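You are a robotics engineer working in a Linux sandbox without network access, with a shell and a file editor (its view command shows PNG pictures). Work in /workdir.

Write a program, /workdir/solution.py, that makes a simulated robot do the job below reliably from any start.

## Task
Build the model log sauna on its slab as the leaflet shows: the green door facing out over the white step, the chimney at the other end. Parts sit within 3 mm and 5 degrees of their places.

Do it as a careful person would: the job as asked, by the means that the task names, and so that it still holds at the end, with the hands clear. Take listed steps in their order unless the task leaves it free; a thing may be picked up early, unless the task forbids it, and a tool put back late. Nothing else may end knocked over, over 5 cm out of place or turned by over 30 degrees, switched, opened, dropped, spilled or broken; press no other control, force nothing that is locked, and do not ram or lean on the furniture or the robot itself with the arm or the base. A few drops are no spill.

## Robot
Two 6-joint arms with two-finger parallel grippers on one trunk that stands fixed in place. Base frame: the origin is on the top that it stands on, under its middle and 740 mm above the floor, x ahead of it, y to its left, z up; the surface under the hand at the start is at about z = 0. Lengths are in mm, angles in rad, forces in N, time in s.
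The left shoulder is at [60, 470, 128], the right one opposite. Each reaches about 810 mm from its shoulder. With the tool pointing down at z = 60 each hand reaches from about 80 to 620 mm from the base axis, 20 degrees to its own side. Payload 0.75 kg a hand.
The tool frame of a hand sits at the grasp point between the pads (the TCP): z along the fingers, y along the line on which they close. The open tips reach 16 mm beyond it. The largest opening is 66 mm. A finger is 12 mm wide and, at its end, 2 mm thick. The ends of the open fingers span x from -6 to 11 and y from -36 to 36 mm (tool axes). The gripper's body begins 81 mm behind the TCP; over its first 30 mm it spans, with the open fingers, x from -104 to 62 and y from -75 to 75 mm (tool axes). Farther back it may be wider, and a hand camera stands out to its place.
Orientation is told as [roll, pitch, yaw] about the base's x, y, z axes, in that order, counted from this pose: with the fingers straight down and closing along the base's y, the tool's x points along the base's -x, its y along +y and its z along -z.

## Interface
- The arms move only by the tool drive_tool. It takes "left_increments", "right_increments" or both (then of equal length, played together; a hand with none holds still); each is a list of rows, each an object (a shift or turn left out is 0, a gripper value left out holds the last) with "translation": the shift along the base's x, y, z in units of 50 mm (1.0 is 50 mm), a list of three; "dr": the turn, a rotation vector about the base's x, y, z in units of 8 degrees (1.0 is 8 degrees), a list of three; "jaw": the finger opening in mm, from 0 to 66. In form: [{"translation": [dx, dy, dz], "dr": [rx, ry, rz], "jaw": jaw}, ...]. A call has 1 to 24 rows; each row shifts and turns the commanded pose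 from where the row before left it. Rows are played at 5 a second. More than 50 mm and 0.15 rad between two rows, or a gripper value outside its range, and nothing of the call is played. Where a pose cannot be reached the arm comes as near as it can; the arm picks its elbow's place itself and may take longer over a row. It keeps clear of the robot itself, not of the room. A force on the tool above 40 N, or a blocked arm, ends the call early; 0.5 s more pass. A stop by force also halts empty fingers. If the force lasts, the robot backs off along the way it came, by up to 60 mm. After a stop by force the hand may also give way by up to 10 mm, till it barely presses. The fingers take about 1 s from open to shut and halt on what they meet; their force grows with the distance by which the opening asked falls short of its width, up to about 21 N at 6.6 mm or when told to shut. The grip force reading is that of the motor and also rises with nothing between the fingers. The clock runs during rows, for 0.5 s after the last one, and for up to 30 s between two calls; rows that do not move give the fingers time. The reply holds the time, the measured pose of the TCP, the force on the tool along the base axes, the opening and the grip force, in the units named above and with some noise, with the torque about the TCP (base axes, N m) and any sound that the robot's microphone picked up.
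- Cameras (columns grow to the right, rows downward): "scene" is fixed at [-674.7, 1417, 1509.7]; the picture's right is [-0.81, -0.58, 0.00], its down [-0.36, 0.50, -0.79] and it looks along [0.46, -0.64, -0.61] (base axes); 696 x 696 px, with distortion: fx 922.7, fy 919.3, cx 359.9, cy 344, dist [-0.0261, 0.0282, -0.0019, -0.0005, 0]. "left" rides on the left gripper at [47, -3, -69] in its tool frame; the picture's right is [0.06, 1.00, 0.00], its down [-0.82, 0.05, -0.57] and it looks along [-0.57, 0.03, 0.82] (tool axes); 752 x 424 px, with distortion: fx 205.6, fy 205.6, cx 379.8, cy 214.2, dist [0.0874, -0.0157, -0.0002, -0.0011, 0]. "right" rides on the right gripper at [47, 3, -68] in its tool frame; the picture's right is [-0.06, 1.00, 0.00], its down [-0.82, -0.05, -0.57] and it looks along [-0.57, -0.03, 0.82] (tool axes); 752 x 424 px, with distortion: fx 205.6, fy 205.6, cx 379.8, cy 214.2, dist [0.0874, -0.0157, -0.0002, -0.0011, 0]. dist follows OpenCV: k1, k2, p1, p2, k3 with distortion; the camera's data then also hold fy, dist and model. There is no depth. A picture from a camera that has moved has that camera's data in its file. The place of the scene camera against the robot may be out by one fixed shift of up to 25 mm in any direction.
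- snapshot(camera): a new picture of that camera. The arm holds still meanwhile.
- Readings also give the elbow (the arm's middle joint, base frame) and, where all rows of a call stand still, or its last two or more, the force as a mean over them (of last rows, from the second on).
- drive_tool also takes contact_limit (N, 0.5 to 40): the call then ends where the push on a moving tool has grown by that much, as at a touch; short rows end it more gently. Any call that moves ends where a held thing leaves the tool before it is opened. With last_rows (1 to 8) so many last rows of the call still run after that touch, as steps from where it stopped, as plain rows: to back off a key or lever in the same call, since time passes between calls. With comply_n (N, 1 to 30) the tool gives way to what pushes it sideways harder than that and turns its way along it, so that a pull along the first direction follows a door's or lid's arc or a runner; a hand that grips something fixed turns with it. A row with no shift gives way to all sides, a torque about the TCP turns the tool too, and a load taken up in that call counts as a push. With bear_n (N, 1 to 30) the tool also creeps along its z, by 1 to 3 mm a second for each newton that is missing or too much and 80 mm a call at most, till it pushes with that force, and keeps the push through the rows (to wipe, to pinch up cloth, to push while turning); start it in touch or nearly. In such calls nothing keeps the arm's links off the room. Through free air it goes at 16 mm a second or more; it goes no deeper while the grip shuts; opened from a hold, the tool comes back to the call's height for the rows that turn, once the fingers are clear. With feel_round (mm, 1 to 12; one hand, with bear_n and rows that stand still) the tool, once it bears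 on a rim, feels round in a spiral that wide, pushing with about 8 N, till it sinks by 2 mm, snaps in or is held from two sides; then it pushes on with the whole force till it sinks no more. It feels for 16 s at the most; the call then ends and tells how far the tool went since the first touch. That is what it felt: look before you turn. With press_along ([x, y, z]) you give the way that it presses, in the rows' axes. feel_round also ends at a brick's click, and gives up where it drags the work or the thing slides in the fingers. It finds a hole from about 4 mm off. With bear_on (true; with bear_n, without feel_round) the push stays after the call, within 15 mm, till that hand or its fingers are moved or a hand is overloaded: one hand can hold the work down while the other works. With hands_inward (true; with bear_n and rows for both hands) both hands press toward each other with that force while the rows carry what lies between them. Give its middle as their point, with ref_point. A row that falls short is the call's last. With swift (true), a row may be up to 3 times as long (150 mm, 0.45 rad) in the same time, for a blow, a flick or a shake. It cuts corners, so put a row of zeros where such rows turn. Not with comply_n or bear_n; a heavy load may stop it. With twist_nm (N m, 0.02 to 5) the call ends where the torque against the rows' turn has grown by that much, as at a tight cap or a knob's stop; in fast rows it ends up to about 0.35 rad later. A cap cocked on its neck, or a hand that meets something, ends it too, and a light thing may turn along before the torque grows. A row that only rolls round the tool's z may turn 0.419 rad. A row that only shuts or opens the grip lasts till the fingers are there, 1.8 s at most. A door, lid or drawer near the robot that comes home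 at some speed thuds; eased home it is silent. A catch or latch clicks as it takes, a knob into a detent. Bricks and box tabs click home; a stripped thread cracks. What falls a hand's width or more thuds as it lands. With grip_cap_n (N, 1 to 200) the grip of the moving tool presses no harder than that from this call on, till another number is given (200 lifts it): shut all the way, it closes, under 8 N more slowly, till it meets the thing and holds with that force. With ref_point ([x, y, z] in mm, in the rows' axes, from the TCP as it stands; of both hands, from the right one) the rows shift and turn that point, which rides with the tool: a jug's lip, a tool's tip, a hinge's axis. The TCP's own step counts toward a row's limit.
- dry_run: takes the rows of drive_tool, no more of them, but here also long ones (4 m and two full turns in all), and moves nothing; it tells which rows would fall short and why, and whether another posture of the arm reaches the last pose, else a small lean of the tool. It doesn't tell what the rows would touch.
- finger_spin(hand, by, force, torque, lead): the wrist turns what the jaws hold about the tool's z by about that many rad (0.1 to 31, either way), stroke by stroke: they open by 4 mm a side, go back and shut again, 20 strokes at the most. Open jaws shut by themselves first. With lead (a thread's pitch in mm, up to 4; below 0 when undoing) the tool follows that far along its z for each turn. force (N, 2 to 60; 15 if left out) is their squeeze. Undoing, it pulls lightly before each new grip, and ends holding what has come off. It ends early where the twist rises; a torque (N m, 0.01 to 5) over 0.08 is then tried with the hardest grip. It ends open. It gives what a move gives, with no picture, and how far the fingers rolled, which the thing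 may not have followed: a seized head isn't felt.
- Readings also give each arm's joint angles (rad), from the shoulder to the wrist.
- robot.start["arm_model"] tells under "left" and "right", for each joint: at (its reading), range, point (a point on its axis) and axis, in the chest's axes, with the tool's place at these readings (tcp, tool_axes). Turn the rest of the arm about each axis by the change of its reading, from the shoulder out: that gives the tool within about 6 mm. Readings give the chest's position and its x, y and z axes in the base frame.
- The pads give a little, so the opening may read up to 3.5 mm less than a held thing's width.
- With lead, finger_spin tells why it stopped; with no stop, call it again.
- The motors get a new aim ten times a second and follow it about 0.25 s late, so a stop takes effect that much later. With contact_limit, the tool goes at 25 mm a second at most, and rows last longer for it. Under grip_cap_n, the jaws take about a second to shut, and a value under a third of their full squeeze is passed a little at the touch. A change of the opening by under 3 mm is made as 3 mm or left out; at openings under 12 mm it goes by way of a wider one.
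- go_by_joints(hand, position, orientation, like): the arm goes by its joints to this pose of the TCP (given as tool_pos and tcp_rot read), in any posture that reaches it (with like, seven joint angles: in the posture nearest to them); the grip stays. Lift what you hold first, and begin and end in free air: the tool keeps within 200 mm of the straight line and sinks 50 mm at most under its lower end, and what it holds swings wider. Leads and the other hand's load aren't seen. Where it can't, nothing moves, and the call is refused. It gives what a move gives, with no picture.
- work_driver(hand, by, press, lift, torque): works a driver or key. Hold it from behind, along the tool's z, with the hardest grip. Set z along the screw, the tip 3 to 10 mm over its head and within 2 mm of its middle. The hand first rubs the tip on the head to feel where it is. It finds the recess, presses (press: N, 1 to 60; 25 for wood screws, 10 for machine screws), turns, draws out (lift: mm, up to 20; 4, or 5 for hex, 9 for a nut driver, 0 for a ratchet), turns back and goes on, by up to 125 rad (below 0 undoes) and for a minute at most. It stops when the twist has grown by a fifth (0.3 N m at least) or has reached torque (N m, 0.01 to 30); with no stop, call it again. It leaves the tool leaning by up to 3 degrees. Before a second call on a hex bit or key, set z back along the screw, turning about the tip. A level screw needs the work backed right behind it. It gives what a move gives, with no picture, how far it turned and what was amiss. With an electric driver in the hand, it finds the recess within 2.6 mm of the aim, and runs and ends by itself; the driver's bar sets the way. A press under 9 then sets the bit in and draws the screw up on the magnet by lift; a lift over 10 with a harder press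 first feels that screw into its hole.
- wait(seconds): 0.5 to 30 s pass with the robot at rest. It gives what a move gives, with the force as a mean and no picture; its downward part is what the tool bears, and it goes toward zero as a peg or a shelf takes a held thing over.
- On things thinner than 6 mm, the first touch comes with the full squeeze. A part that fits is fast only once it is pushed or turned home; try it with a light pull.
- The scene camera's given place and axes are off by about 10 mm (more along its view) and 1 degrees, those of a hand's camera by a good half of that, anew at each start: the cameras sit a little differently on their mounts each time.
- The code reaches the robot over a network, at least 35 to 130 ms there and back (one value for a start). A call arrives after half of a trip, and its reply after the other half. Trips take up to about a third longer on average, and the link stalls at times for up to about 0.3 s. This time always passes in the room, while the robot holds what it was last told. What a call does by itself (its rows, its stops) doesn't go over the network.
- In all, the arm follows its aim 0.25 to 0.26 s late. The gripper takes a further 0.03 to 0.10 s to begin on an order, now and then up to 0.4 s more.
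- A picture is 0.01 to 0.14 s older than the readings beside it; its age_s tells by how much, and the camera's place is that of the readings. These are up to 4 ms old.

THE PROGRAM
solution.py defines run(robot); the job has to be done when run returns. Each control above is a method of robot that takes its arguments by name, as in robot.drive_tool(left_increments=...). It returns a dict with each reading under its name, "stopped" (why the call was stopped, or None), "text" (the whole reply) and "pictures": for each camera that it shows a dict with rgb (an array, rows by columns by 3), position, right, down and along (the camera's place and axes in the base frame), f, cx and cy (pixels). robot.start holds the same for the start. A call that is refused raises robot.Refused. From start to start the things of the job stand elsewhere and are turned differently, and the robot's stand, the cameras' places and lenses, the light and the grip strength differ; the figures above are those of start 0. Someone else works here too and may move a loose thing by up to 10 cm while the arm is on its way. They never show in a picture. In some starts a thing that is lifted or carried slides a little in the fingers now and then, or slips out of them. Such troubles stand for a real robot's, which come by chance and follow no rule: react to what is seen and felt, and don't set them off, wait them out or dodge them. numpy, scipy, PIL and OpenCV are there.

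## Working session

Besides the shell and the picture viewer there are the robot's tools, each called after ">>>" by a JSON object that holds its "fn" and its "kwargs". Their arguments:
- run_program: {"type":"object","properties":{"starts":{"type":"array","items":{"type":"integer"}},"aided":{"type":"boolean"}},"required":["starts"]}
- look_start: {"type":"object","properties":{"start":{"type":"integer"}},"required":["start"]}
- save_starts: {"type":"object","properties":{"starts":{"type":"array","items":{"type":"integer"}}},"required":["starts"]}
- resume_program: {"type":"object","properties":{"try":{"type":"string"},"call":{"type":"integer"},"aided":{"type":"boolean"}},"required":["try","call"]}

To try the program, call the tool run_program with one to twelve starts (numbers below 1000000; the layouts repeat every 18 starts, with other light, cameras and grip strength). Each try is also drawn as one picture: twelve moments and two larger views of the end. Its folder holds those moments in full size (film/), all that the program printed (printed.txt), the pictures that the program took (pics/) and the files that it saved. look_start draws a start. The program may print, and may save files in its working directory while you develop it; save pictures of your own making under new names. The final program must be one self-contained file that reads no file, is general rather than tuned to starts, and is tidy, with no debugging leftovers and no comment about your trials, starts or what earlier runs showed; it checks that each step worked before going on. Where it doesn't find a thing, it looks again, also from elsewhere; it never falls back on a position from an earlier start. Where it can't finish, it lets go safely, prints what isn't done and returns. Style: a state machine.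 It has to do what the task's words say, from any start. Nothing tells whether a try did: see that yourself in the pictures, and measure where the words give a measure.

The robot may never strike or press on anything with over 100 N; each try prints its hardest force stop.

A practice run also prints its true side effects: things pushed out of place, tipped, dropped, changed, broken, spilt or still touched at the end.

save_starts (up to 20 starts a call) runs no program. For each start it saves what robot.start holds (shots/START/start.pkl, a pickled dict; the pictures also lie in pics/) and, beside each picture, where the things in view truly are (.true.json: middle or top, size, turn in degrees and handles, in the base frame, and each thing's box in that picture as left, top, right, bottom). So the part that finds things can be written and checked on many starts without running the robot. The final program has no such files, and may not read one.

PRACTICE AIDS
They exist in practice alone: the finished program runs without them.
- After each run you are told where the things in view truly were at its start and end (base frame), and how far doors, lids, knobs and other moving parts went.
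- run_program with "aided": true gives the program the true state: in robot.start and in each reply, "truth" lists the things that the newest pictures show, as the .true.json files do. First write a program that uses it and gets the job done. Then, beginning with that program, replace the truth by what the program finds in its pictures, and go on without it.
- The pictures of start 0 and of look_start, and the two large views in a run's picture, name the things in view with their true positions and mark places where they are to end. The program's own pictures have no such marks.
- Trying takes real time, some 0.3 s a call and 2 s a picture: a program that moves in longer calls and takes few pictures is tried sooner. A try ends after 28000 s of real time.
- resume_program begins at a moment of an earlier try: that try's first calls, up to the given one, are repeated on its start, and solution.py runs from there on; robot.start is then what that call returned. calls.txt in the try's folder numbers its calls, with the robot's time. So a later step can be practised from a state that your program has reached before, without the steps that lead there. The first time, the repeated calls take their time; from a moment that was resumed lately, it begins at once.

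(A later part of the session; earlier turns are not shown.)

>>> {"fn": "run_program", "kwargs": {"starts": [198,199,200,201,202,204,206,210,211,214]}}

```text
start 198: the program ran to its end; ended at 877 s after 491 calls; force stops 0; side effects: none; picture: runs/019_start198/film.png
truly, at the start (base frame, mm): slate slab middle [308.0, 8.0, 15.0], turned -90.0 degrees; long log middle [339.0, 133.0, 12.0], turned 1.0 degrees; long log middle [375.0, -120.0, 12.0], turned 6.0 degrees; door log middle [249.0, 363.0, 12.0], turned 6.0 degrees; short log middle [235.0, -362.0, 12.0], turned 37.0 degrees; long log middle [249.0, 196.0, 12.0], turned 12.0 degrees; long log middle [300.0, -189.0, 12.0], turned -8.0 degrees; door log middle [359.0, 375.0, 12.0], turned -90.0 degrees; short log middle [364.0, -402.0, 12.0], turned -81.0 degrees; long log middle [310.0, 261.0, 12.0], turned 0.0 degrees; long log middle [275.0, -250.0, 12.0], turned 5.0 degrees; gable middle [416.0, 371.0, 28.0], turned -103.0 degrees; gable middle [539.0, -430.0, 28.0], turned 158.0 degrees; ridge beam middle [470.0, 241.0, 9.0], turned -92.0 degrees; model roof middle [592.0, -254.0, 34.0], turned -93.0 degrees; model chimney middle [478.0, 63.0, 23.0], turned 79.0 degrees
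truly, at the end (base frame, mm): slate slab middle [308.0, 8.0, 15.0], turned -90.0 degrees; long log middle [317.0, 63.0, 30.0], turned 0.0 degrees; long log middle [317.0, -47.0, 30.0], turned 0.0 degrees; door log middle [246.0, 9.0, 42.0], turned -90.0 degrees; short log middle [388.0, 8.0, 66.0], turned -90.0 degrees; long log middle [317.0, 63.0, 54.0], turned 0.0 degrees; long log middle [317.0, -46.0, 54.0], turned 0.0 degrees; door log middle [247.0, 8.0, 66.0], turned -90.0 degrees; short log middle [387.0, 9.0, 42.0], turned -90.0 degrees; long log middle [318.0, 64.0, 78.0], turned 0.0 degrees; long log middle [318.0, -47.0, 78.0], turned 0.0 degrees; gable middle [249.0, 9.0, 106.0], turned -90.0 degrees; model roof middle [320.0, 9.0, 124.0], turned -90.0 degrees; model chimney middle [370.0, 8.0, 167.0], turned 90.0 degrees
The sauna is built.
real 1682 cpu 195 sim 877 calls 491 pics 102

start 199: the program ran to its end; ended at 1457 s after 683 calls; force stops 0; side effects: none; picture: runs/019_start199/film.png
truly, at the start (base frame, mm): slate slab middle [266.0, -2.0, 15.0], turned -109.0 degrees; long log middle [325.0, 162.0, 12.0], turned 3.0 degrees; long log middle [307.0, -160.0, 12.0], turned 1.0 degrees; door log middle [219.0, 357.0, 12.0], turned -9.0 degrees; short log middle [149.0, -279.0, 12.0], turned -105.0 degrees; long log middle [326.0, 211.0, 12.0], turned -5.0 degrees; long log middle [369.0, -206.0, 12.0], turned 5.0 degrees; door log middle [386.0, 404.0, 12.0], turned -105.0 degrees; short log middle [329.0, -440.0, 12.0], turned 88.0 degrees; long log middle [311.0, 263.0, 12.0], turned 4.0 degrees; long log middle [302.0, -276.0, 12.0], turned 6.0 degrees; gable middle [555.0, 439.0, 28.0], turned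 62.0 degrees; gable middle [478.0, -473.0, 28.0], turned -10.0 degrees; ridge beam middle [527.0, 168.0, 9.0], turned 87.0 degrees; model roof middle [619.0, -279.0, 34.0], turned -9.0 degrees; model chimney middle [466.0, 154.0, 23.0], turned -31.0 degrees
truly, at the end (base frame, mm): slate slab middle [266.0, -2.0, 15.0], turned -109.0 degrees; long log middle [292.0, 47.0, 30.0], turned -19.0 degrees; long log middle [283.0, -134.0, 13.0], turned -12.0 degrees; door log middle [207.0, 19.0, 66.0], turned -109.0 degrees; short log middle [149.0, -279.0, 12.0], turned -105.0 degrees; long log middle [292.0, 47.0, 54.0], turned -20.0 degrees; long log middle [256.0, -57.0, 30.0], turned -19.0 degrees; door log middle [207.0, 19.0, 42.0], turned -109.0 degrees; short log middle [340.0, -28.0, 42.0], turned 71.0 degrees; long log middle [311.0, 263.0, 12.0], turned 4.0 degrees; long log middle [257.0, -57.0, 54.0], turned -19.0 degrees; gable middle [555.0, 439.0, 28.0], turned 62.0 degrees; gable middle [478.0, -473.0, 28.0], turned -10.0 degrees; ridge beam middle [527.0, 168.0, 9.0], turned 87.0 degrees; model roof middle [619.0, -279.0, 34.0], turned -9.0 degrees; model chimney middle [466.0, 154.0, 23.0], turned -31.0 degrees
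Not placed: short, long, long, gable, gable, beam, roof, chimney
real 2462 cpu 417 sim 1457 calls 683 pics 174 rummage@66 STOP@168 recover@168 search@170 STOP@307 recover@307 search@309 search@323 rummage@422 rummage@485 rummage@551 rummage@615

start 200: the program ran to its end; ended at 1002 s after 549 calls; force stops 0; side effects: none; picture: runs/019_start200/film.png
truly, at the start (base frame, mm): slate slab middle [315.0, -8.0, 15.0], turned -81.0 degrees; long log middle [298.0, 158.0, 12.0], turned 1.0 degrees; long log middle [261.0, -154.0, 12.0], turned -5.0 degrees; door log middle [221.0, 402.0, 12.0], turned 62.0 degrees; short log middle [220.0, -421.0, 12.0], turned 99.0 degrees; long log middle [335.0, 202.0, 12.0], turned 0.0 degrees; long log middle [322.0, -212.0, 12.0], turned 4.0 degrees; door log middle [322.0, 362.0, 12.0], turned -99.0 degrees; short log middle [367.0, -447.0, 12.0], turned -91.0 degrees; long log middle [317.0, 251.0, 12.0], turned -3.0 degrees; long log middle [318.0, -276.0, 12.0], turned -4.0 degrees; gable middle [410.0, 375.0, 28.0], turned -85.0 degrees; gable middle [415.0, -402.0, 28.0], turned -84.0 degrees; ridge beam middle [621.0, 318.0, 9.0], turned 150.0 degrees; model roof middle [593.0, -360.0, 34.0], turned 35.0 degrees; model chimney middle [495.0, 62.0, 23.0], turned -178.0 degrees
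truly, at the end (base frame, mm): slate slab middle [315.0, -8.0, 15.0], turned -81.0 degrees; long log middle [315.0, 47.0, 54.0], turned 9.0 degrees; long log middle [332.0, -62.0, 30.0], turned 9.0 degrees; door log middle [254.0, -18.0, 66.0], turned -81.0 degrees; short log middle [393.0, 4.0, 66.0], turned 99.0 degrees; long log middle [314.0, 47.0, 30.0], turned 9.0 degrees; long log middle [332.0, -62.0, 54.0], turned 9.0 degrees; door log middle [253.0, -19.0, 42.0], turned -81.0 degrees; short log middle [392.0, 4.0, 42.0], turned -81.0 degrees; long log middle [316.0, 48.0, 78.0], turned 9.0 degrees; long log middle [333.0, -61.0, 78.0], turned 9.0 degrees; gable middle [256.0, -18.0, 106.0], turned -81.0 degrees; model roof middle [324.0, -7.0, 124.0], turned -81.0 degrees; model chimney middle [373.0, 1.0, 167.0], turned -171.0 degrees
The sauna is built.
real 1928 cpu 248 sim 1002 calls 549 pics 120 search@107 search@274

start 201: the program ran to its end; ended at 926 s after 516 calls; force stops 0; side effects: none; picture: runs/019_start201/film.png
truly, at the start (base frame, mm): slate slab middle [308.0, -30.0, 15.0], turned -88.0 degrees; long log middle [256.0, 130.0, 12.0], turned -12.0 degrees; long log middle [263.0, -154.0, 12.0], turned 2.0 degrees; door log middle [159.0, 342.0, 12.0], turned -3.0 degrees; short log middle [247.0, -380.0, 12.0], turned 113.0 degrees; long log middle [373.0, 206.0, 12.0], turned 7.0 degrees; long log middle [322.0, -206.0, 12.0], turned -4.0 degrees; door log middle [299.0, 388.0, 12.0], turned -95.0 degrees; short log middle [359.0, -461.0, 12.0], turned 90.0 degrees; long log middle [360.0, 263.0, 12.0], turned 1.0 degrees; long log middle [347.0, -253.0, 12.0], turned -3.0 degrees; gable middle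 [418.0, 380.0, 28.0], turned -85.0 degrees; gable middle [420.0, -370.0, 28.0], turned -88.0 degrees; ridge beam middle [512.0, 241.0, 9.0], turned 102.0 degrees; model roof middle [590.0, -302.0, 34.0], turned -71.0 degrees; model chimney middle [504.0, 82.0, 23.0], turned -152.0 degrees
truly, at the end (base frame, mm): slate slab middle [308.0, -30.0, 15.0], turned -88.0 degrees; long log middle [314.0, 26.0, 30.0], turned 2.0 degrees; long log middle [318.0, -84.0, 30.0], turned 2.0 degrees; door log middle [245.0, -32.0, 66.0], turned -88.0 degrees; short log middle [386.0, -27.0, 66.0], turned 92.0 degrees; long log middle [314.0, 26.0, 54.0], turned 2.0 degrees; long log middle [319.0, -84.0, 54.0], turned 2.0 degrees; door log middle [245.0, -32.0, 42.0], turned -88.0 degrees; short log middle [386.0, -26.0, 42.0], turned 92.0 degrees; long log middle [319.0, -84.0, 78.0], turned 2.0 degrees; gable middle [247.0, -31.0, 106.0], turned -88.0 degrees; model roof middle [317.0, -29.0, 124.0], turned -88.0 degrees; model chimney middle [367.0, -27.0, 167.0], turned -177.0 degrees
The sauna is built.
real 1805 cpu 217 sim 926 calls 516 pics 110

start 202: the program ran to its end; ended at 848 s after 503 calls; force stops 0; side effects: none; picture: runs/019_start202/film.png
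truly, at the start (base frame, mm): slate slab middle [346.0, -15.0, 15.0], turned -89.0 degrees; long log middle [356.0, 128.0, 12.0], turned -164.0 degrees; long log middle [330.0, -146.0, 12.0], turned 2.0 degrees; door log middle [237.0, 399.0, 12.0], turned -25.0 degrees; short log middle [174.0, -333.0, 12.0], turned -51.0 degrees; long log middle [375.0, 213.0, 12.0], turned -1.0 degrees; long log middle [214.0, -199.0, 12.0], turned 0.0 degrees; door log middle [376.0, 376.0, 12.0], turned -84.0 degrees; short log middle [319.0, -416.0, 12.0], turned 61.0 degrees; long log middle [286.0, 257.0, 12.0], turned 0.0 degrees; long log middle [348.0, -254.0, 12.0], turned -2.0 degrees; gable middle [447.0, 386.0, 28.0], turned -106.0 degrees; gable middle [406.0, -396.0, 28.0], turned 94.0 degrees; ridge beam middle [605.0, 352.0, 9.0], turned 69.0 degrees; model roof middle [581.0, -388.0, 34.0], turned 175.0 degrees; model chimney middle [493.0, 135.0, 23.0], turned 114.0 degrees
truly, at the end (base frame, mm): slate slab middle [346.0, -15.0, 15.0], turned -89.0 degrees; long log middle [354.0, 40.0, 30.0], turned -179.0 degrees; long log middle [355.0, -70.0, 30.0], turned 1.0 degrees; door log middle [284.0, -15.0, 66.0], turned -89.0 degrees; short log middle [425.0, -14.0, 66.0], turned 91.0 degrees; long log middle [354.0, 41.0, 54.0], turned 1.0 degrees; long log middle [356.0, -70.0, 78.0], turned 1.0 degrees; door log middle [283.0, -16.0, 42.0], turned -89.0 degrees; short log middle [425.0, -14.0, 42.0], turned 91.0 degrees; long log middle [355.0, 40.0, 78.0], turned 1.0 degrees; long log middle [355.0, -69.0, 54.0], turned 1.0 degrees; gable middle [286.0, -16.0, 106.0], turned 91.0 degrees; model roof middle [357.0, -15.0, 124.0], turned -89.0 degrees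; model chimney middle [407.0, -14.0, 167.0], turned 91.0 degrees; pail stave middle [335.0, 861.0, 66.0], turned -90.0 degrees
The sauna is built.
real 1788 cpu 193 sim 848 calls 503 pics 106

start 204: the program ran to its end; ended at 839 s after 478 calls; force stops 0; side effects: none; picture: runs/019_start204/film.png
truly, at the start (base frame, mm): slate slab middle [267.0, -1.0, 15.0], turned -1.0 degrees; long log middle [233.0, 155.0, 12.0], turned -5.0 degrees; long log middle [335.0, -150.0, 12.0], turned 0.0 degrees; door log middle [260.0, 415.0, 12.0], turned -100.0 degrees; short log middle [237.0, -437.0, 12.0], turned 69.0 degrees; long log middle [357.0, 218.0, 12.0], turned 178.0 degrees; long log middle [341.0, -215.0, 12.0], turned 2.0 degrees; door log middle [332.0, 400.0, 12.0], turned -80.0 degrees; short log middle [348.0, -432.0, 12.0], turned 78.0 degrees; long log middle [315.0, 262.0, 12.0], turned -5.0 degrees; long log middle [258.0, -285.0, 12.0], turned 10.0 degrees; gable middle [98.0, 291.0, 28.0], turned 47.0 degrees; gable middle [479.0, -443.0, 28.0], turned 180.0 degrees; ridge beam middle [466.0, 397.0, 9.0], turned -62.0 degrees; model roof middle [577.0, -286.0, 34.0], turned -90.0 degrees; model chimney middle [405.0, 110.0, 23.0], turned 174.0 degrees
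truly, at the end (base frame, mm): slate slab middle [267.0, -1.0, 15.0], turned -1.0 degrees; long log middle [322.0, 6.0, 30.0], turned 89.0 degrees; long log middle [212.0, 8.0, 30.0], turned 89.0 degrees; door log middle [267.0, -64.0, 66.0], turned -1.0 degrees; long log middle [323.0, 6.0, 54.0], turned -91.0 degrees; long log middle [213.0, 8.0, 78.0], turned 89.0 degrees; door log middle [266.0, -64.0, 42.0], turned -1.0 degrees; long log middle [213.0, 8.0, 54.0], turned -91.0 degrees; long log middle [323.0, 7.0, 78.0], turned -91.0 degrees; gable middle [267.0, -62.0, 106.0], turned 179.0 degrees; model roof middle [268.0, 8.0, 124.0], turned -1.0 degrees; model chimney middle [269.0, 59.0, 167.0], turned 180.0 degrees
The sauna is built.
real 1709 cpu 211 sim 839 calls 478 pics 107

start 206: the program ran to its end; ended at 920 s after 510 calls; force stops 0; side effects: none; picture: runs/019_start206/film.png
truly, at the start (base frame, mm): slate slab middle [309.0, 5.0, 15.0], turned -81.0 degrees; long log middle [214.0, 149.0, 12.0], turned -7.0 degrees; long log middle [378.0, -149.0, 12.0], turned 10.0 degrees; door log middle [202.0, 371.0, 12.0], turned 73.0 degrees; short log middle [245.0, -371.0, 12.0], turned 125.0 degrees; long log middle [230.0, 211.0, 12.0], turned -5.0 degrees; long log middle [362.0, -205.0, 12.0], turned 1.0 degrees; door log middle [280.0, 484.0, 12.0], turned 87.0 degrees; short log middle [397.0, -398.0, 12.0], turned -73.0 degrees; long log middle [312.0, 265.0, 12.0], turned 0.0 degrees; long log middle [279.0, -253.0, 12.0], turned -175.0 degrees; gable middle [364.0, 312.0, 28.0], turned 178.0 degrees; gable middle [426.0, -517.0, 28.0], turned -174.0 degrees; ridge beam middle [485.0, 320.0, 9.0],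 turned -85.0 degrees; model roof middle [613.0, -286.0, 34.0], turned -93.0 degrees; model chimney middle [365.0, 173.0, 23.0], turned 50.0 degrees
truly, at the end (base frame, mm): slate slab middle [309.0, 5.0, 15.0], turned -81.0 degrees; long log middle [308.0, 60.0, 30.0], turned 9.0 degrees; long log middle [326.0, -48.0, 30.0], turned 9.0 degrees; door log middle [247.0, -6.0, 66.0], turned -81.0 degrees; short log middle [387.0, 17.0, 66.0], turned 99.0 degrees; long log middle [308.0, 60.0, 54.0], turned 10.0 degrees; long log middle [327.0, -48.0, 78.0], turned 10.0 degrees; door log middle [247.0, -6.0, 42.0], turned -81.0 degrees; short log middle [386.0, 17.0, 42.0], turned -81.0 degrees; long log middle [309.0, 60.0, 78.0], turned 10.0 degrees; long log middle [326.0, -49.0, 54.0], turned -170.0 degrees; gable middle [387.0, 18.0, 106.0], turned -80.0 degrees; gable middle [249.0, -5.0, 106.0], turned -80.0 degrees; model roof middle [318.0, 7.0, 124.0], turned -80.0 degrees; model chimney middle [368.0, 15.0, 167.0], turned 100.0 degrees
The sauna is built.
real 1761 cpu 213 sim 920 calls 510 pics 106 recover@133 search@171

start 210: the program ran to its end; ended at 1019 s after 560 calls; force stops 0; side effects: none; picture: runs/019_start210/film.png
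truly, at the start (base frame, mm): slate slab middle [316.0, -42.0, 15.0], turned -98.0 degrees; long log middle [206.0, 99.0, 12.0], turned 0.0 degrees; long log middle [320.0, -185.0, 12.0], turned -1.0 degrees; door log middle [114.0, 334.0, 12.0], turned -161.0 degrees; short log middle [228.0, -531.0, 12.0], turned 92.0 degrees; long log middle [247.0, 152.0, 12.0], turned 7.0 degrees; long log middle [281.0, -228.0, 12.0], turned 1.0 degrees; door log middle [366.0, 327.0, 12.0], turned -80.0 degrees; short log middle [309.0, -469.0, 12.0], turned -87.0 degrees; long log middle [265.0, 212.0, 12.0], turned 3.0 degrees; long log middle [237.0, -286.0, 12.0], turned -179.0 degrees; gable middle [412.0, 461.0, 28.0], turned -5.0 degrees; gable middle [370.0, -467.0, 28.0], turned -102.0 degrees; ridge beam middle [465.0, 227.0, 9.0], turned -90.0 degrees; model roof middle [558.0, -442.0, 34.0], turned 148.0 degrees; model chimney middle [476.0, 59.0, 23.0], turned -97.0 degrees
truly, at the end (base frame, mm): slate slab middle [317.0, -42.0, 15.0], turned -98.0 degrees; long log middle [332.0, 11.0, 30.0], turned -8.0 degrees; long log middle [316.0, -97.0, 30.0], turned -8.0 degrees; door log middle [255.0, -33.0, 66.0], turned -98.0 degrees; short log middle [395.0, -53.0, 66.0], turned 82.0 degrees; long log middle [333.0, 11.0, 54.0], turned -8.0 degrees; long log middle [317.0, -98.0, 54.0], turned -8.0 degrees; door log middle [254.0, -33.0, 42.0], turned -98.0 degrees; short log middle [394.0, -53.0, 42.0], turned -98.0 degrees; long log middle [333.0, 11.0, 78.0], turned -8.0 degrees; long log middle [318.0, -98.0, 78.0], turned 172.0 degrees; gable middle [395.0, -53.0, 106.0], turned 82.0 degrees; gable middle [256.0, -34.0, 106.0], turned -98.0 degrees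; ridge beam middle [326.0, -44.0, 126.0], turned -8.0 degrees; model roof middle [327.0, -44.0, 124.0], turned -98.0 degrees; model chimney middle [376.0, -51.0, 167.0], turned -97.0 degrees
The sauna is built.
real 1896 cpu 244 sim 1019 calls 560 pics 123 STOP@147 recover@147 search@149 search@270

start 211: the program ran to its end; ended at 890 s after 523 calls; force stops 0; side effects: none; picture: runs/019_start211/film.png
truly, at the start (base frame, mm): slate slab middle [344.0, -80.0, 15.0], turned -88.0 degrees; long log middle [236.0, 69.0, 12.0], turned 169.0 degrees; long log middle [396.0, -213.0, 12.0], turned 1.0 degrees; door log middle [184.0, 311.0, 12.0], turned -78.0 degrees; short log middle [237.0, -430.0, 12.0], turned -17.0 degrees; long log middle [240.0, 140.0, 12.0], turned -2.0 degrees; long log middle [366.0, -260.0, 12.0], turned -1.0 degrees; door log middle [292.0, 335.0, 12.0], turned -104.0 degrees; short log middle [394.0, -429.0, 12.0], turned -89.0 degrees; long log middle [329.0, 217.0, 12.0], turned 2.0 degrees; long log middle [314.0, -308.0, 12.0], turned 0.0 degrees; gable middle [465.0, 388.0, 28.0], turned -91.0 degrees; gable middle [439.0, -437.0, 28.0], turned -87.0 degrees; ridge beam middle [556.0, 262.0, 9.0], turned 8.0 degrees; model roof middle [614.0, -444.0, 34.0], turned -126.0 degrees; model chimney middle [393.0, 52.0, 23.0], turned 103.0 degrees
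truly, at the end (base frame, mm): slate slab middle [344.0, -80.0, 15.0], turned -88.0 degrees; long log middle [348.0, -27.0, 54.0], turned -178.0 degrees; long log middle [353.0, -136.0, 30.0], turned 2.0 degrees; door log middle [279.0, -85.0, 66.0], turned -87.0 degrees; short log middle [421.0, -78.0, 42.0], turned -88.0 degrees; long log middle [240.0, 140.0, 12.0], turned -2.0 degrees; long log middle [349.0, -26.0, 30.0], turned 2.0 degrees; door log middle [280.0, -84.0, 42.0], turned -87.0 degrees; short log middle [421.0, -79.0, 70.0], turned 93.0 degrees; long log middle [329.0, 217.0, 12.0], turned 2.0 degrees; long log middle [353.0, -136.0, 54.0], turned 2.0 degrees; gable middle [465.0, 388.0, 28.0], turned -91.0 degrees; gable middle [439.0, -437.0, 28.0], turned -87.0 degrees; ridge beam middle [140.0, -160.0, 9.0], turned -91.0 degrees; model roof middle [614.0, -444.0, 34.0], turned -126.0 degrees; model chimney middle [393.0, 52.0, 23.0], turned 103.0 degrees
Not placed: short, long, long, gable, gable, beam, roof, chimney
real 1793 cpu 231 sim 890 calls 523 pics 107 recover@313 recover@333 recover@338 recover@343 set_aside@345 search@358 recover@377 set_aside@379 search@396 recover@415 set_aside@417 search@430

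start 214: the program ran to its end; ended at 923 s after 522 calls; force stops 0; side effects: none; picture: runs/019_start214/film.png
truly, at the start (base frame, mm): slate slab middle [220.0, -51.0, 15.0], turned -107.0 degrees; long log middle [250.0, 101.0, 12.0], turned 3.0 degrees; long log middle [277.0, -199.0, 12.0], turned -1.0 degrees; door log middle [154.0, 333.0, 12.0], turned 77.0 degrees; short log middle [226.0, -537.0, 12.0], turned -101.0 degrees; long log middle [277.0, 166.0, 12.0], turned 0.0 degrees; long log middle [260.0, -254.0, 12.0], turned 6.0 degrees; door log middle [244.0, 352.0, 12.0], turned -91.0 degrees; short log middle [341.0, -466.0, 12.0], turned -67.0 degrees; long log middle [269.0, 215.0, 12.0], turned -2.0 degrees; long log middle [282.0, -303.0, 12.0], turned 3.0 degrees; gable middle [376.0, 372.0, 28.0], turned -91.0 degrees; gable middle [521.0, -518.0, 28.0], turned -129.0 degrees; ridge beam middle [540.0, 359.0, 9.0], turned 28.0 degrees; model roof middle [513.0, -330.0, 34.0], turned -86.0 degrees; model chimney middle [409.0, 115.0, 23.0], turned 148.0 degrees
truly, at the end (base frame, mm): slate slab middle [220.0, -51.0, 15.0], turned -107.0 degrees; long log middle [244.0, -1.0, 30.0], turned -17.0 degrees; long log middle [212.0, -106.0, 30.0], turned -17.0 degrees; door log middle [160.0, -33.0, 66.0], turned -107.0 degrees; short log middle [295.0, -76.0, 66.0], turned -108.0 degrees; long log middle [244.0, -1.0, 54.0], turned -18.0 degrees; long log middle [211.0, -106.0, 54.0], turned -18.0 degrees; door log middle [160.0, -32.0, 42.0], turned -107.0 degrees; short log middle [295.0, -75.0, 42.0], turned 73.0 degrees; long log middle [211.0, -107.0, 78.0], turned -18.0 degrees; gable middle [295.0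, -76.0, 106.0], turned -107.0 degrees; model roof middle [229.0, -55.0, 124.0], turned -107.0 degrees; model chimney middle [277.0, -70.0, 167.0], turned 163.0 degrees
The sauna is built.
real 1805 cpu 239 sim 923 calls 522 pics 113 search@93
```

```bash
cd /workdir && python dev/sum.py 019_start199 | cut -c1-330; python dev/sum.py 019_start211 | cut -c1-330
```

```text
== 019_start199
 RUMMAGE@66
132 lo3 l 0 A.. L1.7 L0.8 v44:0.97/113 T[-0.2 0.3 0.6 -0. -0.1 -0.2]
155 lo5 r 0 <STOPPED stopped in row 6 (right hand): the held thing left the tool; t> RECOVER@168 <FORGET lo5 [262.5 -78.4 73.]> SEARCH@170
180 lo4 r 0 A.. L1.1 L1. v54:0.96/113 T[0.1 -0.5 0.5 0.1 -0.4 -0.1]
209 do7 l 0 A.. L4.4 L0.4 v59:0.94/104 T[-0.1 0.6 0.6 0.1 0.1 0.1]
232 sh8 r 7 A... L5.6 L5.5 A.!.. L5. L4.7 A.. L5.8 L5.3 v70:0.92/98 T[0.5 -0.2 0.7 0.1 0.4 -0.3]
296 lo2 l 0 <STOPPED stopped in row 4 (left hand): the held thing left the tool; th> RECOVER@307 <FORGET lo2 [323.1 212.5 50.9]> SEARCH@309
320 lo2 l 0 <FORGET be12 [523. 171.9 8.7]> <FORGET lo0 [306.7 266. 11.7]> SEARCH@323
333 lo2 l 0 A.. L2.7 L1.3 v83:0.92/109 T[0.1 -0.9 0.6 0. 0.2 0.1]
361 lo1 r 0 A.. L4.5 L4.4 v88:0.71/104 T[-0.2 0. 0.5 0. 0.4 -0.4]
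395 do6 l 0 A.. L2. L1. v93:0.90/94 T[-1.1 0.2 0.1 0.1 0.2 0.2] RUMMAGE@422 RUMMAGE@485 RUMMAGE@551 RUMMAGE@615 FINISH@681
== 019_start211
66 be12 l -22 table A.. L1.7 L1.7 v24:0.97/56
88 lo2 r 0 A.. L1.2 L0.9 v29:0.92/112 T[-0.2 -0.4 0.9 0.1 -0.5 -0.]
112 lo5 r 7 A.. L1.3 L1.2 v34:0.92/115 T[0.2 -0.3 0.9 0.1 -0.5 -0.]
136 sh9 r 15 A... L1.3 L1.2 v40:0.90/114 T[0.2 0.5 0.3 -0.1 0.2 -0.3]
170 do7 l 15 A.. L1. L0.9 v45:0.86/119 T[-0.1 0.1 0.8 0.1 -0.1 0.1]
194 lo4 r 0 A.. L1.5 L1.1 v50:0.71/104 T[-0.2 -0.5 0.8 -0. 0.6 0.1]
218 lo0 r 7 A.. L1.1 L0.8 v55:0.98/107 T[0.3 0. 0.6 -0. -0.1 0.]
245 do6 l -15 A.. L2.7 L0.8 v60:0.91/106 T[-0.5 -0.1 1.1 0.5 0.6 -0.1]
278 sh8 r 22 table A.. L10.5 L10.8 v65:0.99/136
301 sh8 r -7! RECOVER@313 A.!X RECOVER@333 AX RECOVER@338 AX RECOVER@343 SET_ASIDE@345 AXX L6. L5.8 v74:0.30/113 <FORGET sh8 [380. -240. 11.7]> SEARCH@358
368 sh8 r 7 RECOVER@377 SET_ASIDE@379 AXX L1.2 L1. v82:0.56/131
392 sh8 r 7 <FORGET sh8 [418.1 -280.9 12.4]> SEARCH@396
406 sh8 r 7 RECOVER@415 SET_ASIDE@417 AXX L0.8 v91:0.42/133 <FORGET sh8 [420. -280. 11.7]> SEARCH@430
440 sh8 r 7 A..!.. L10.4 L10.2 A.!. L11. L10.6 A. L10.8 L10.8 v104:0.57/108 v105:0.77/37 v106:0.53/42 F[-0.4 -0.2 3.5 1.2 0.3 -0.] FINISH@521
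```

```bash
cd /workdir && dev/sl 019_start199 60 131 150 | grep -v "  fit\|  go " | head -50; dev/sl 019_start199 166 181 200 | grep -v "  go "|cut -c1-260; dev/sl 019_start199 415 490 150 | grep -v "  fit\|  go "
```

```text
[  66  128.0]     sl (array([263.7,   0.2,   0. ]), array([  -0. ,   -0. , -108.5]))
[  66  128.0]     le (array([563.5,  98. ,   0. ]), array([-0.2, -0.1,  0.2]))
[  66  128.0]     lo0 (array([306.7, 266.6,  11.8]), array([ 0. , -0. ,  4.2]))
[  66  128.0]     lo1 (array([ 301.1, -273.2,   11.6]), array([-0. ,  0.1,  6.1]))
[  66  128.0]     lo2 (array([321.6, 214.4,  11.5]), array([-0. ,  0.1, -4.3]))
[  66  128.0]     lo3 (array([321.2, 165.1,  11.7]), array([0.1, 0. , 3.7]))
[  66  128.0]     lo4 (array([ 368.2, -203.2,   11.3]), array([0. , 0.1, 5.6]))
[  66  128.0]     lo5 (array([ 305.7, -157.3,   11.6]), array([-0. ,  0. ,  1.6]))
[  66  128.0]     do6 (array([213.5, 360.6,  11.9]), array([ 0. ,  0. , -9.1]))
[  66  128.0]     do7 (array([381.7, 407.7,  11.8]), array([  -0.,   -0., -105.]))
[  66  128.0]     sh8 (array([ 329.3, -437.5,   11.2]), array([  0. ,   0.1, -91.5]))
[  66  128.0]     sh9 MISSING
[  66  128.0]     ga10 (array([549.7, 443.9,  -0. ]), array([-0. , -0. , 62.2]))
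[  66  128.0]     ga11 (array([ 479. , -470.1,   -0.4]), array([-0. , -0.1, -9.5]))
[  66  128.0]     be12 (array([523.4, 172.3,   8.7]), array([-0. , -0. , 86.8]))
[  66  128.0]     ro13 (array([ 618.3, -274.5,    0.4]), array([ 0.1, -0.1, -8.1]))
[  66  128.0]     ch14 (array([462. , 158.4,   0.3]), array([  0.1,  -0.1, -30.4]))
[  66  128.0]     [ 0.5  0.1 -0.5 -2.7  1.6  0.7] [-2.2 -0.6 -0.3]
[  66  128.0]     [ 0.2 -0.  -0.1  0.4 -0.4  0.8] [-1.5  0.5  0.8]
[  66  128.0] RUMMAGE
[ 167  383.2]   fit v46 sl:0.91/69 lo5:0.90/120 view [0.  0.  0.1 0.  0.  0. ]
[ 167  383.2]   load True in hand [ 0.6 -0.  -1.1  0.  -0.6  0.2] to seat  w 18.8
[ 167  383.2] CARRY
[ 168  386.0] STOPPED stopped in row 6 (right hand): the held thing left the tool; the commanded pose is now the measured one | t: 386.0 left_tool_pos: [236.8, 461.7, 252.2] left_tcp_rot: [-0.07, -0.0
[ 168  386.0] RECOVER
[ 169  387.6]   FORGET lo5 [262.5 -78.4  73. ]
[ 170  388.8]   glide [-1.2 -0.9 -3.6 -0.2  0.4  0. ]
[ 170  388.8] CHOOSE
[ 170  388.8] SEARCH
[ 180  408.6]   fit v47 sl:0.90/188 lo3:0.93/27 lo4:0.77/55 view [ 0.   0.1 -0.1 -0.  -0.  -0. ]
[ 180  408.6]   fit v48 sl:0.97/219 lo3:0.92/83 view [-0.1 -0.2 -0.2 -0.  -0.   0. ]
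[ 180  408.6]   fit v49 sl:0.82/206 lo3:0.82/50 view [-0.   0.2  0.1 -0.  -0.  -0. ]
[ 180  408.6]   fit v47 sl:0.90/188 lo3:0.91/26 view [ 0.   0.  -0.1 -0.  -0.  -0. ]
[ 180  408.6]   fit v48 sl:0.96/219 lo3:0.96/81 view [-0.1 -0.2 -0.2 -0.  -0.   0. ]
[ 180  408.6]   fit v49 sl:0.83/206 lo3:0.84/49 view [-0.   0.1  0.1 -0.  -0.  -0. ]
[ 180  408.6]   fit v47 sl:0.76/175 lo3:0.93/27 lo5:0.08/74 view [ 0.   0.1 -0.1 -0.  -0.  -0. ]
[ 180  408.6]   fit v48 sl:0.86/195 lo3:0.92/82 lo5:0.13/53 view [-0.1 -0.2 -0.1 -0.  -0.   0. ]
[ 180  408.6]   fit v49 sl:0.70/191 lo3:0.82/51 lo5:0.07/72 view [-0.1  0.2  0.1 -0.  -0.  -0. ]
[ 180  408.6]   fit v47 sl:0.75/170 lo3:0.84/29 lo5:0.05/76 view [ 0.   0.1 -0.1 -0.  -0.  -0. ]
[ 180  408.6]   fit v48 sl:0.84/193 lo3:0.95/80 lo5:0.12/64 view [-0.1 -0.2 -0.1 -0.  -0.   0. ]
[ 180  408.6]   fit v49 sl:0.70/190 lo3:0.86/50 lo5:0.06/75 view [-0.1  0.2  0.1 -0.  -0.  -0. ]
[ 180  408.6]   fit v47 sl:0.90/188 lo3:0.91/26 view [ 0.   0.  -0.1 -0.  -0.  -0. ]
[ 180  408.6]   fit v48 sl:0.96/219 lo3:0.96/81 view [-0.1 -0.2 -0.2 -0.  -0.   0. ]
[ 180  408.6]   fit v49 sl:0.83/206 lo3:0.84/49 view [-0.   0.1  0.1 -0.  -0.  -0. ]
[ 180  408.6]   fit v47 lo5:0.87/96 view [ 0.  -0.   0.1 -0.  -0.   0. ]
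[ 180  408.6]   fit v48 lo5:0.86/84 view [ 0.   0.   0.1 -0.   0.  -0. ]
[ 180  408.6]   fit v49 lo5:0.72/46 view [ 0.2  0.1  0.  -0.   0.1  0. ]
[ 180  408.6]   fit v47 sl:0.89/189 lo3:0.86/27 view [ 0.   0.  -0.1 -0.  -0.  -0. ]
[ 180  408.6]   fit v48 sl:0.96/219 lo3:0.92/82 view [-0.1 -0.2 -0.2 -0.  -0.   0. ]
[ 180  408.6]   fit v49 sl:0.83/206 lo3:0.85/50 view [-0.1  0.1  0.1 -0.  -0.  -0. ]
[ 180  408.6]     sl (array([263.8,   0.2,   0.1]), array([  -0. ,   -0.1, -108.5]))
[ 180  408.6]     le (array([563.5,  98. ,   0. ]), array([-0.2, -0.1,  0.2]))
[ 180  408.6]     lo0 (array([307.2, 266.5,  12.1]), array([ 0. , -0. ,  4.2]))
[ 180  408.6]     lo1 (array([ 300.9, -274.1,   11.4]), array([0. , 0.1, 6. ]))
[ 180  408.6]     lo2 (array([322.5, 213.8,  11.8]), array([-0. ,  0. , -4.3]))
[ 180  408.6]     lo4 (array([ 368.6, -203.5,   11.4]), array([-0. ,  0. ,  5.6]))
[ 180  408.6]     lo5 (array([ 281.1, -132.3,   11.7]), array([ -0. ,   0. , -12.2]))
[ 180  408.6]     do6 (array([213.9, 360.8,  11.9]), array([ 0.,  0., -9.]))
[ 180  408.6]     do7 (array([382. , 407.8,  11.4]), array([  -0.1,   -0.1, -105. ]))
[ 180  408.6]     sh8 (array([ 329.7, -437.4,   11.1]), array([  0. ,   0.1, -91.6]))
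[ 180  408.6]     sh9 MISSING
[ 180  408.6]     ga10 (array([550. , 443.8,  -0.2]), array([ 0. ,  0. , 62.1]))
[ 180  408.6]     ga11 (array([ 478.9, -469.6,   -1.2]), array([ 0.1, -0. , -9.5]))
[ 180  408.6]     be12 (array([523.3, 172.3,   8.6]), array([-0. , -0. , 86.8]))
[ 180  408.6]     ro13 (array([ 618.1, -274.4,    0.7]), array([ 0.1, -0.2, -8.1]))
[ 180  408.6]     ch14 (array([463.7, 160.3,  -1.3]), array([  0.1,   0.2, -30.6]))
[ 180  408.6]     [ 0.4  0.1 -0.4 -2.7  1.5  0.7] [-2.2 -0.5 -0.3]
[ 180  408.6]     [ 0.2 -0.  -0.2  0.4 -0.3  0.8] [-1.6  0.3  0.7]
[ 180  408.6] CHOOSE
[ 180  408.6] JOB lo4 right cost 0.5 lean 0 at [0.  0.  0.5] from [ 368.6 -203.5   11.4] to goal [55.  8. 30.]
[ 180  408.6] APPROACH
[ 416  787.4]   load True in hand [ 0.3 -0.  -2.   0.2  1.3 -0.1] to seat [-0.1  0.4  9.6  1.3  0.4  0.1] w 21.5
[ 416  787.4] SEAT
[ 417  789.5]   lower 9.6 [-1.6 -0.3  2.   1.   1.2  0.1]
[ 418  790.2]   lower 2.0 [-1.4 -0.   1.   1.   1.2  0.1]
[ 418  790.2] RELEASE
[ 419  791.4]   jaws 40 40.3
[ 420  792.8]   glide [-0.1  0.3 -1.3  0.2 -0.   0.1]
[ 420  792.8] VERIFY
[ 422  793.8]   seated True [-1.1  0.2  0.1  0.1  0.2  0.2]
[ 422  793.8] CHOOSE
[ 422  793.8] RUMMAGE
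[ 485  924.4]     sl (array([263.7,   0. ,   0.1]), array([  -0. ,   -0.1, -108.5]))
[ 485  924.4]     le (array([563.5,  98. ,   0. ]), array([-0.2, -0.1,  0.2]))
[ 485  924.4]     lo0 (array([306.5, 265.7,  12. ]), array([0.1, 0. , 4.2]))
[ 485  924.4]     lo5 (array([ 280.7, -132.9,   11.8]), array([ -0. ,   0. , -12.1]))
[ 485  924.4]     sh9 MISSING
[ 485  924.4]     ga10 (array([549.9, 443.6,   0.2]), array([-0. , -0. , 62.1]))
[ 485  924.4]     ga11 (array([ 479.2, -470. ,   -1.6]), array([ 0.1, -0. , -9.5]))
[ 485  924.4]     be12 (array([524.7, 171.6,   8.7]), array([-0.1,  0. , 86.9]))
[ 485  924.4]     ro13 (array([ 618.1, -273.6,   -0.2]), array([ 0.3, -0.1, -8.1]))
[ 485  924.4]     ch14 (array([462.2, 160.1,  -1.4]), array([ -0. ,   0.1, -30.5]))
[ 485  924.4]     [ 0.4  0.1 -0.3 -2.6  1.4  0.6] [-2.1 -0.5 -0.3]
[ 485  924.4]     [ 0.2 -0.  -0.3  0.4 -0.2  0.9] [-1.4  0.3  0.4]
[ 485  924.4] CHOOSE
[ 485  924.4] RUMMAGE
```

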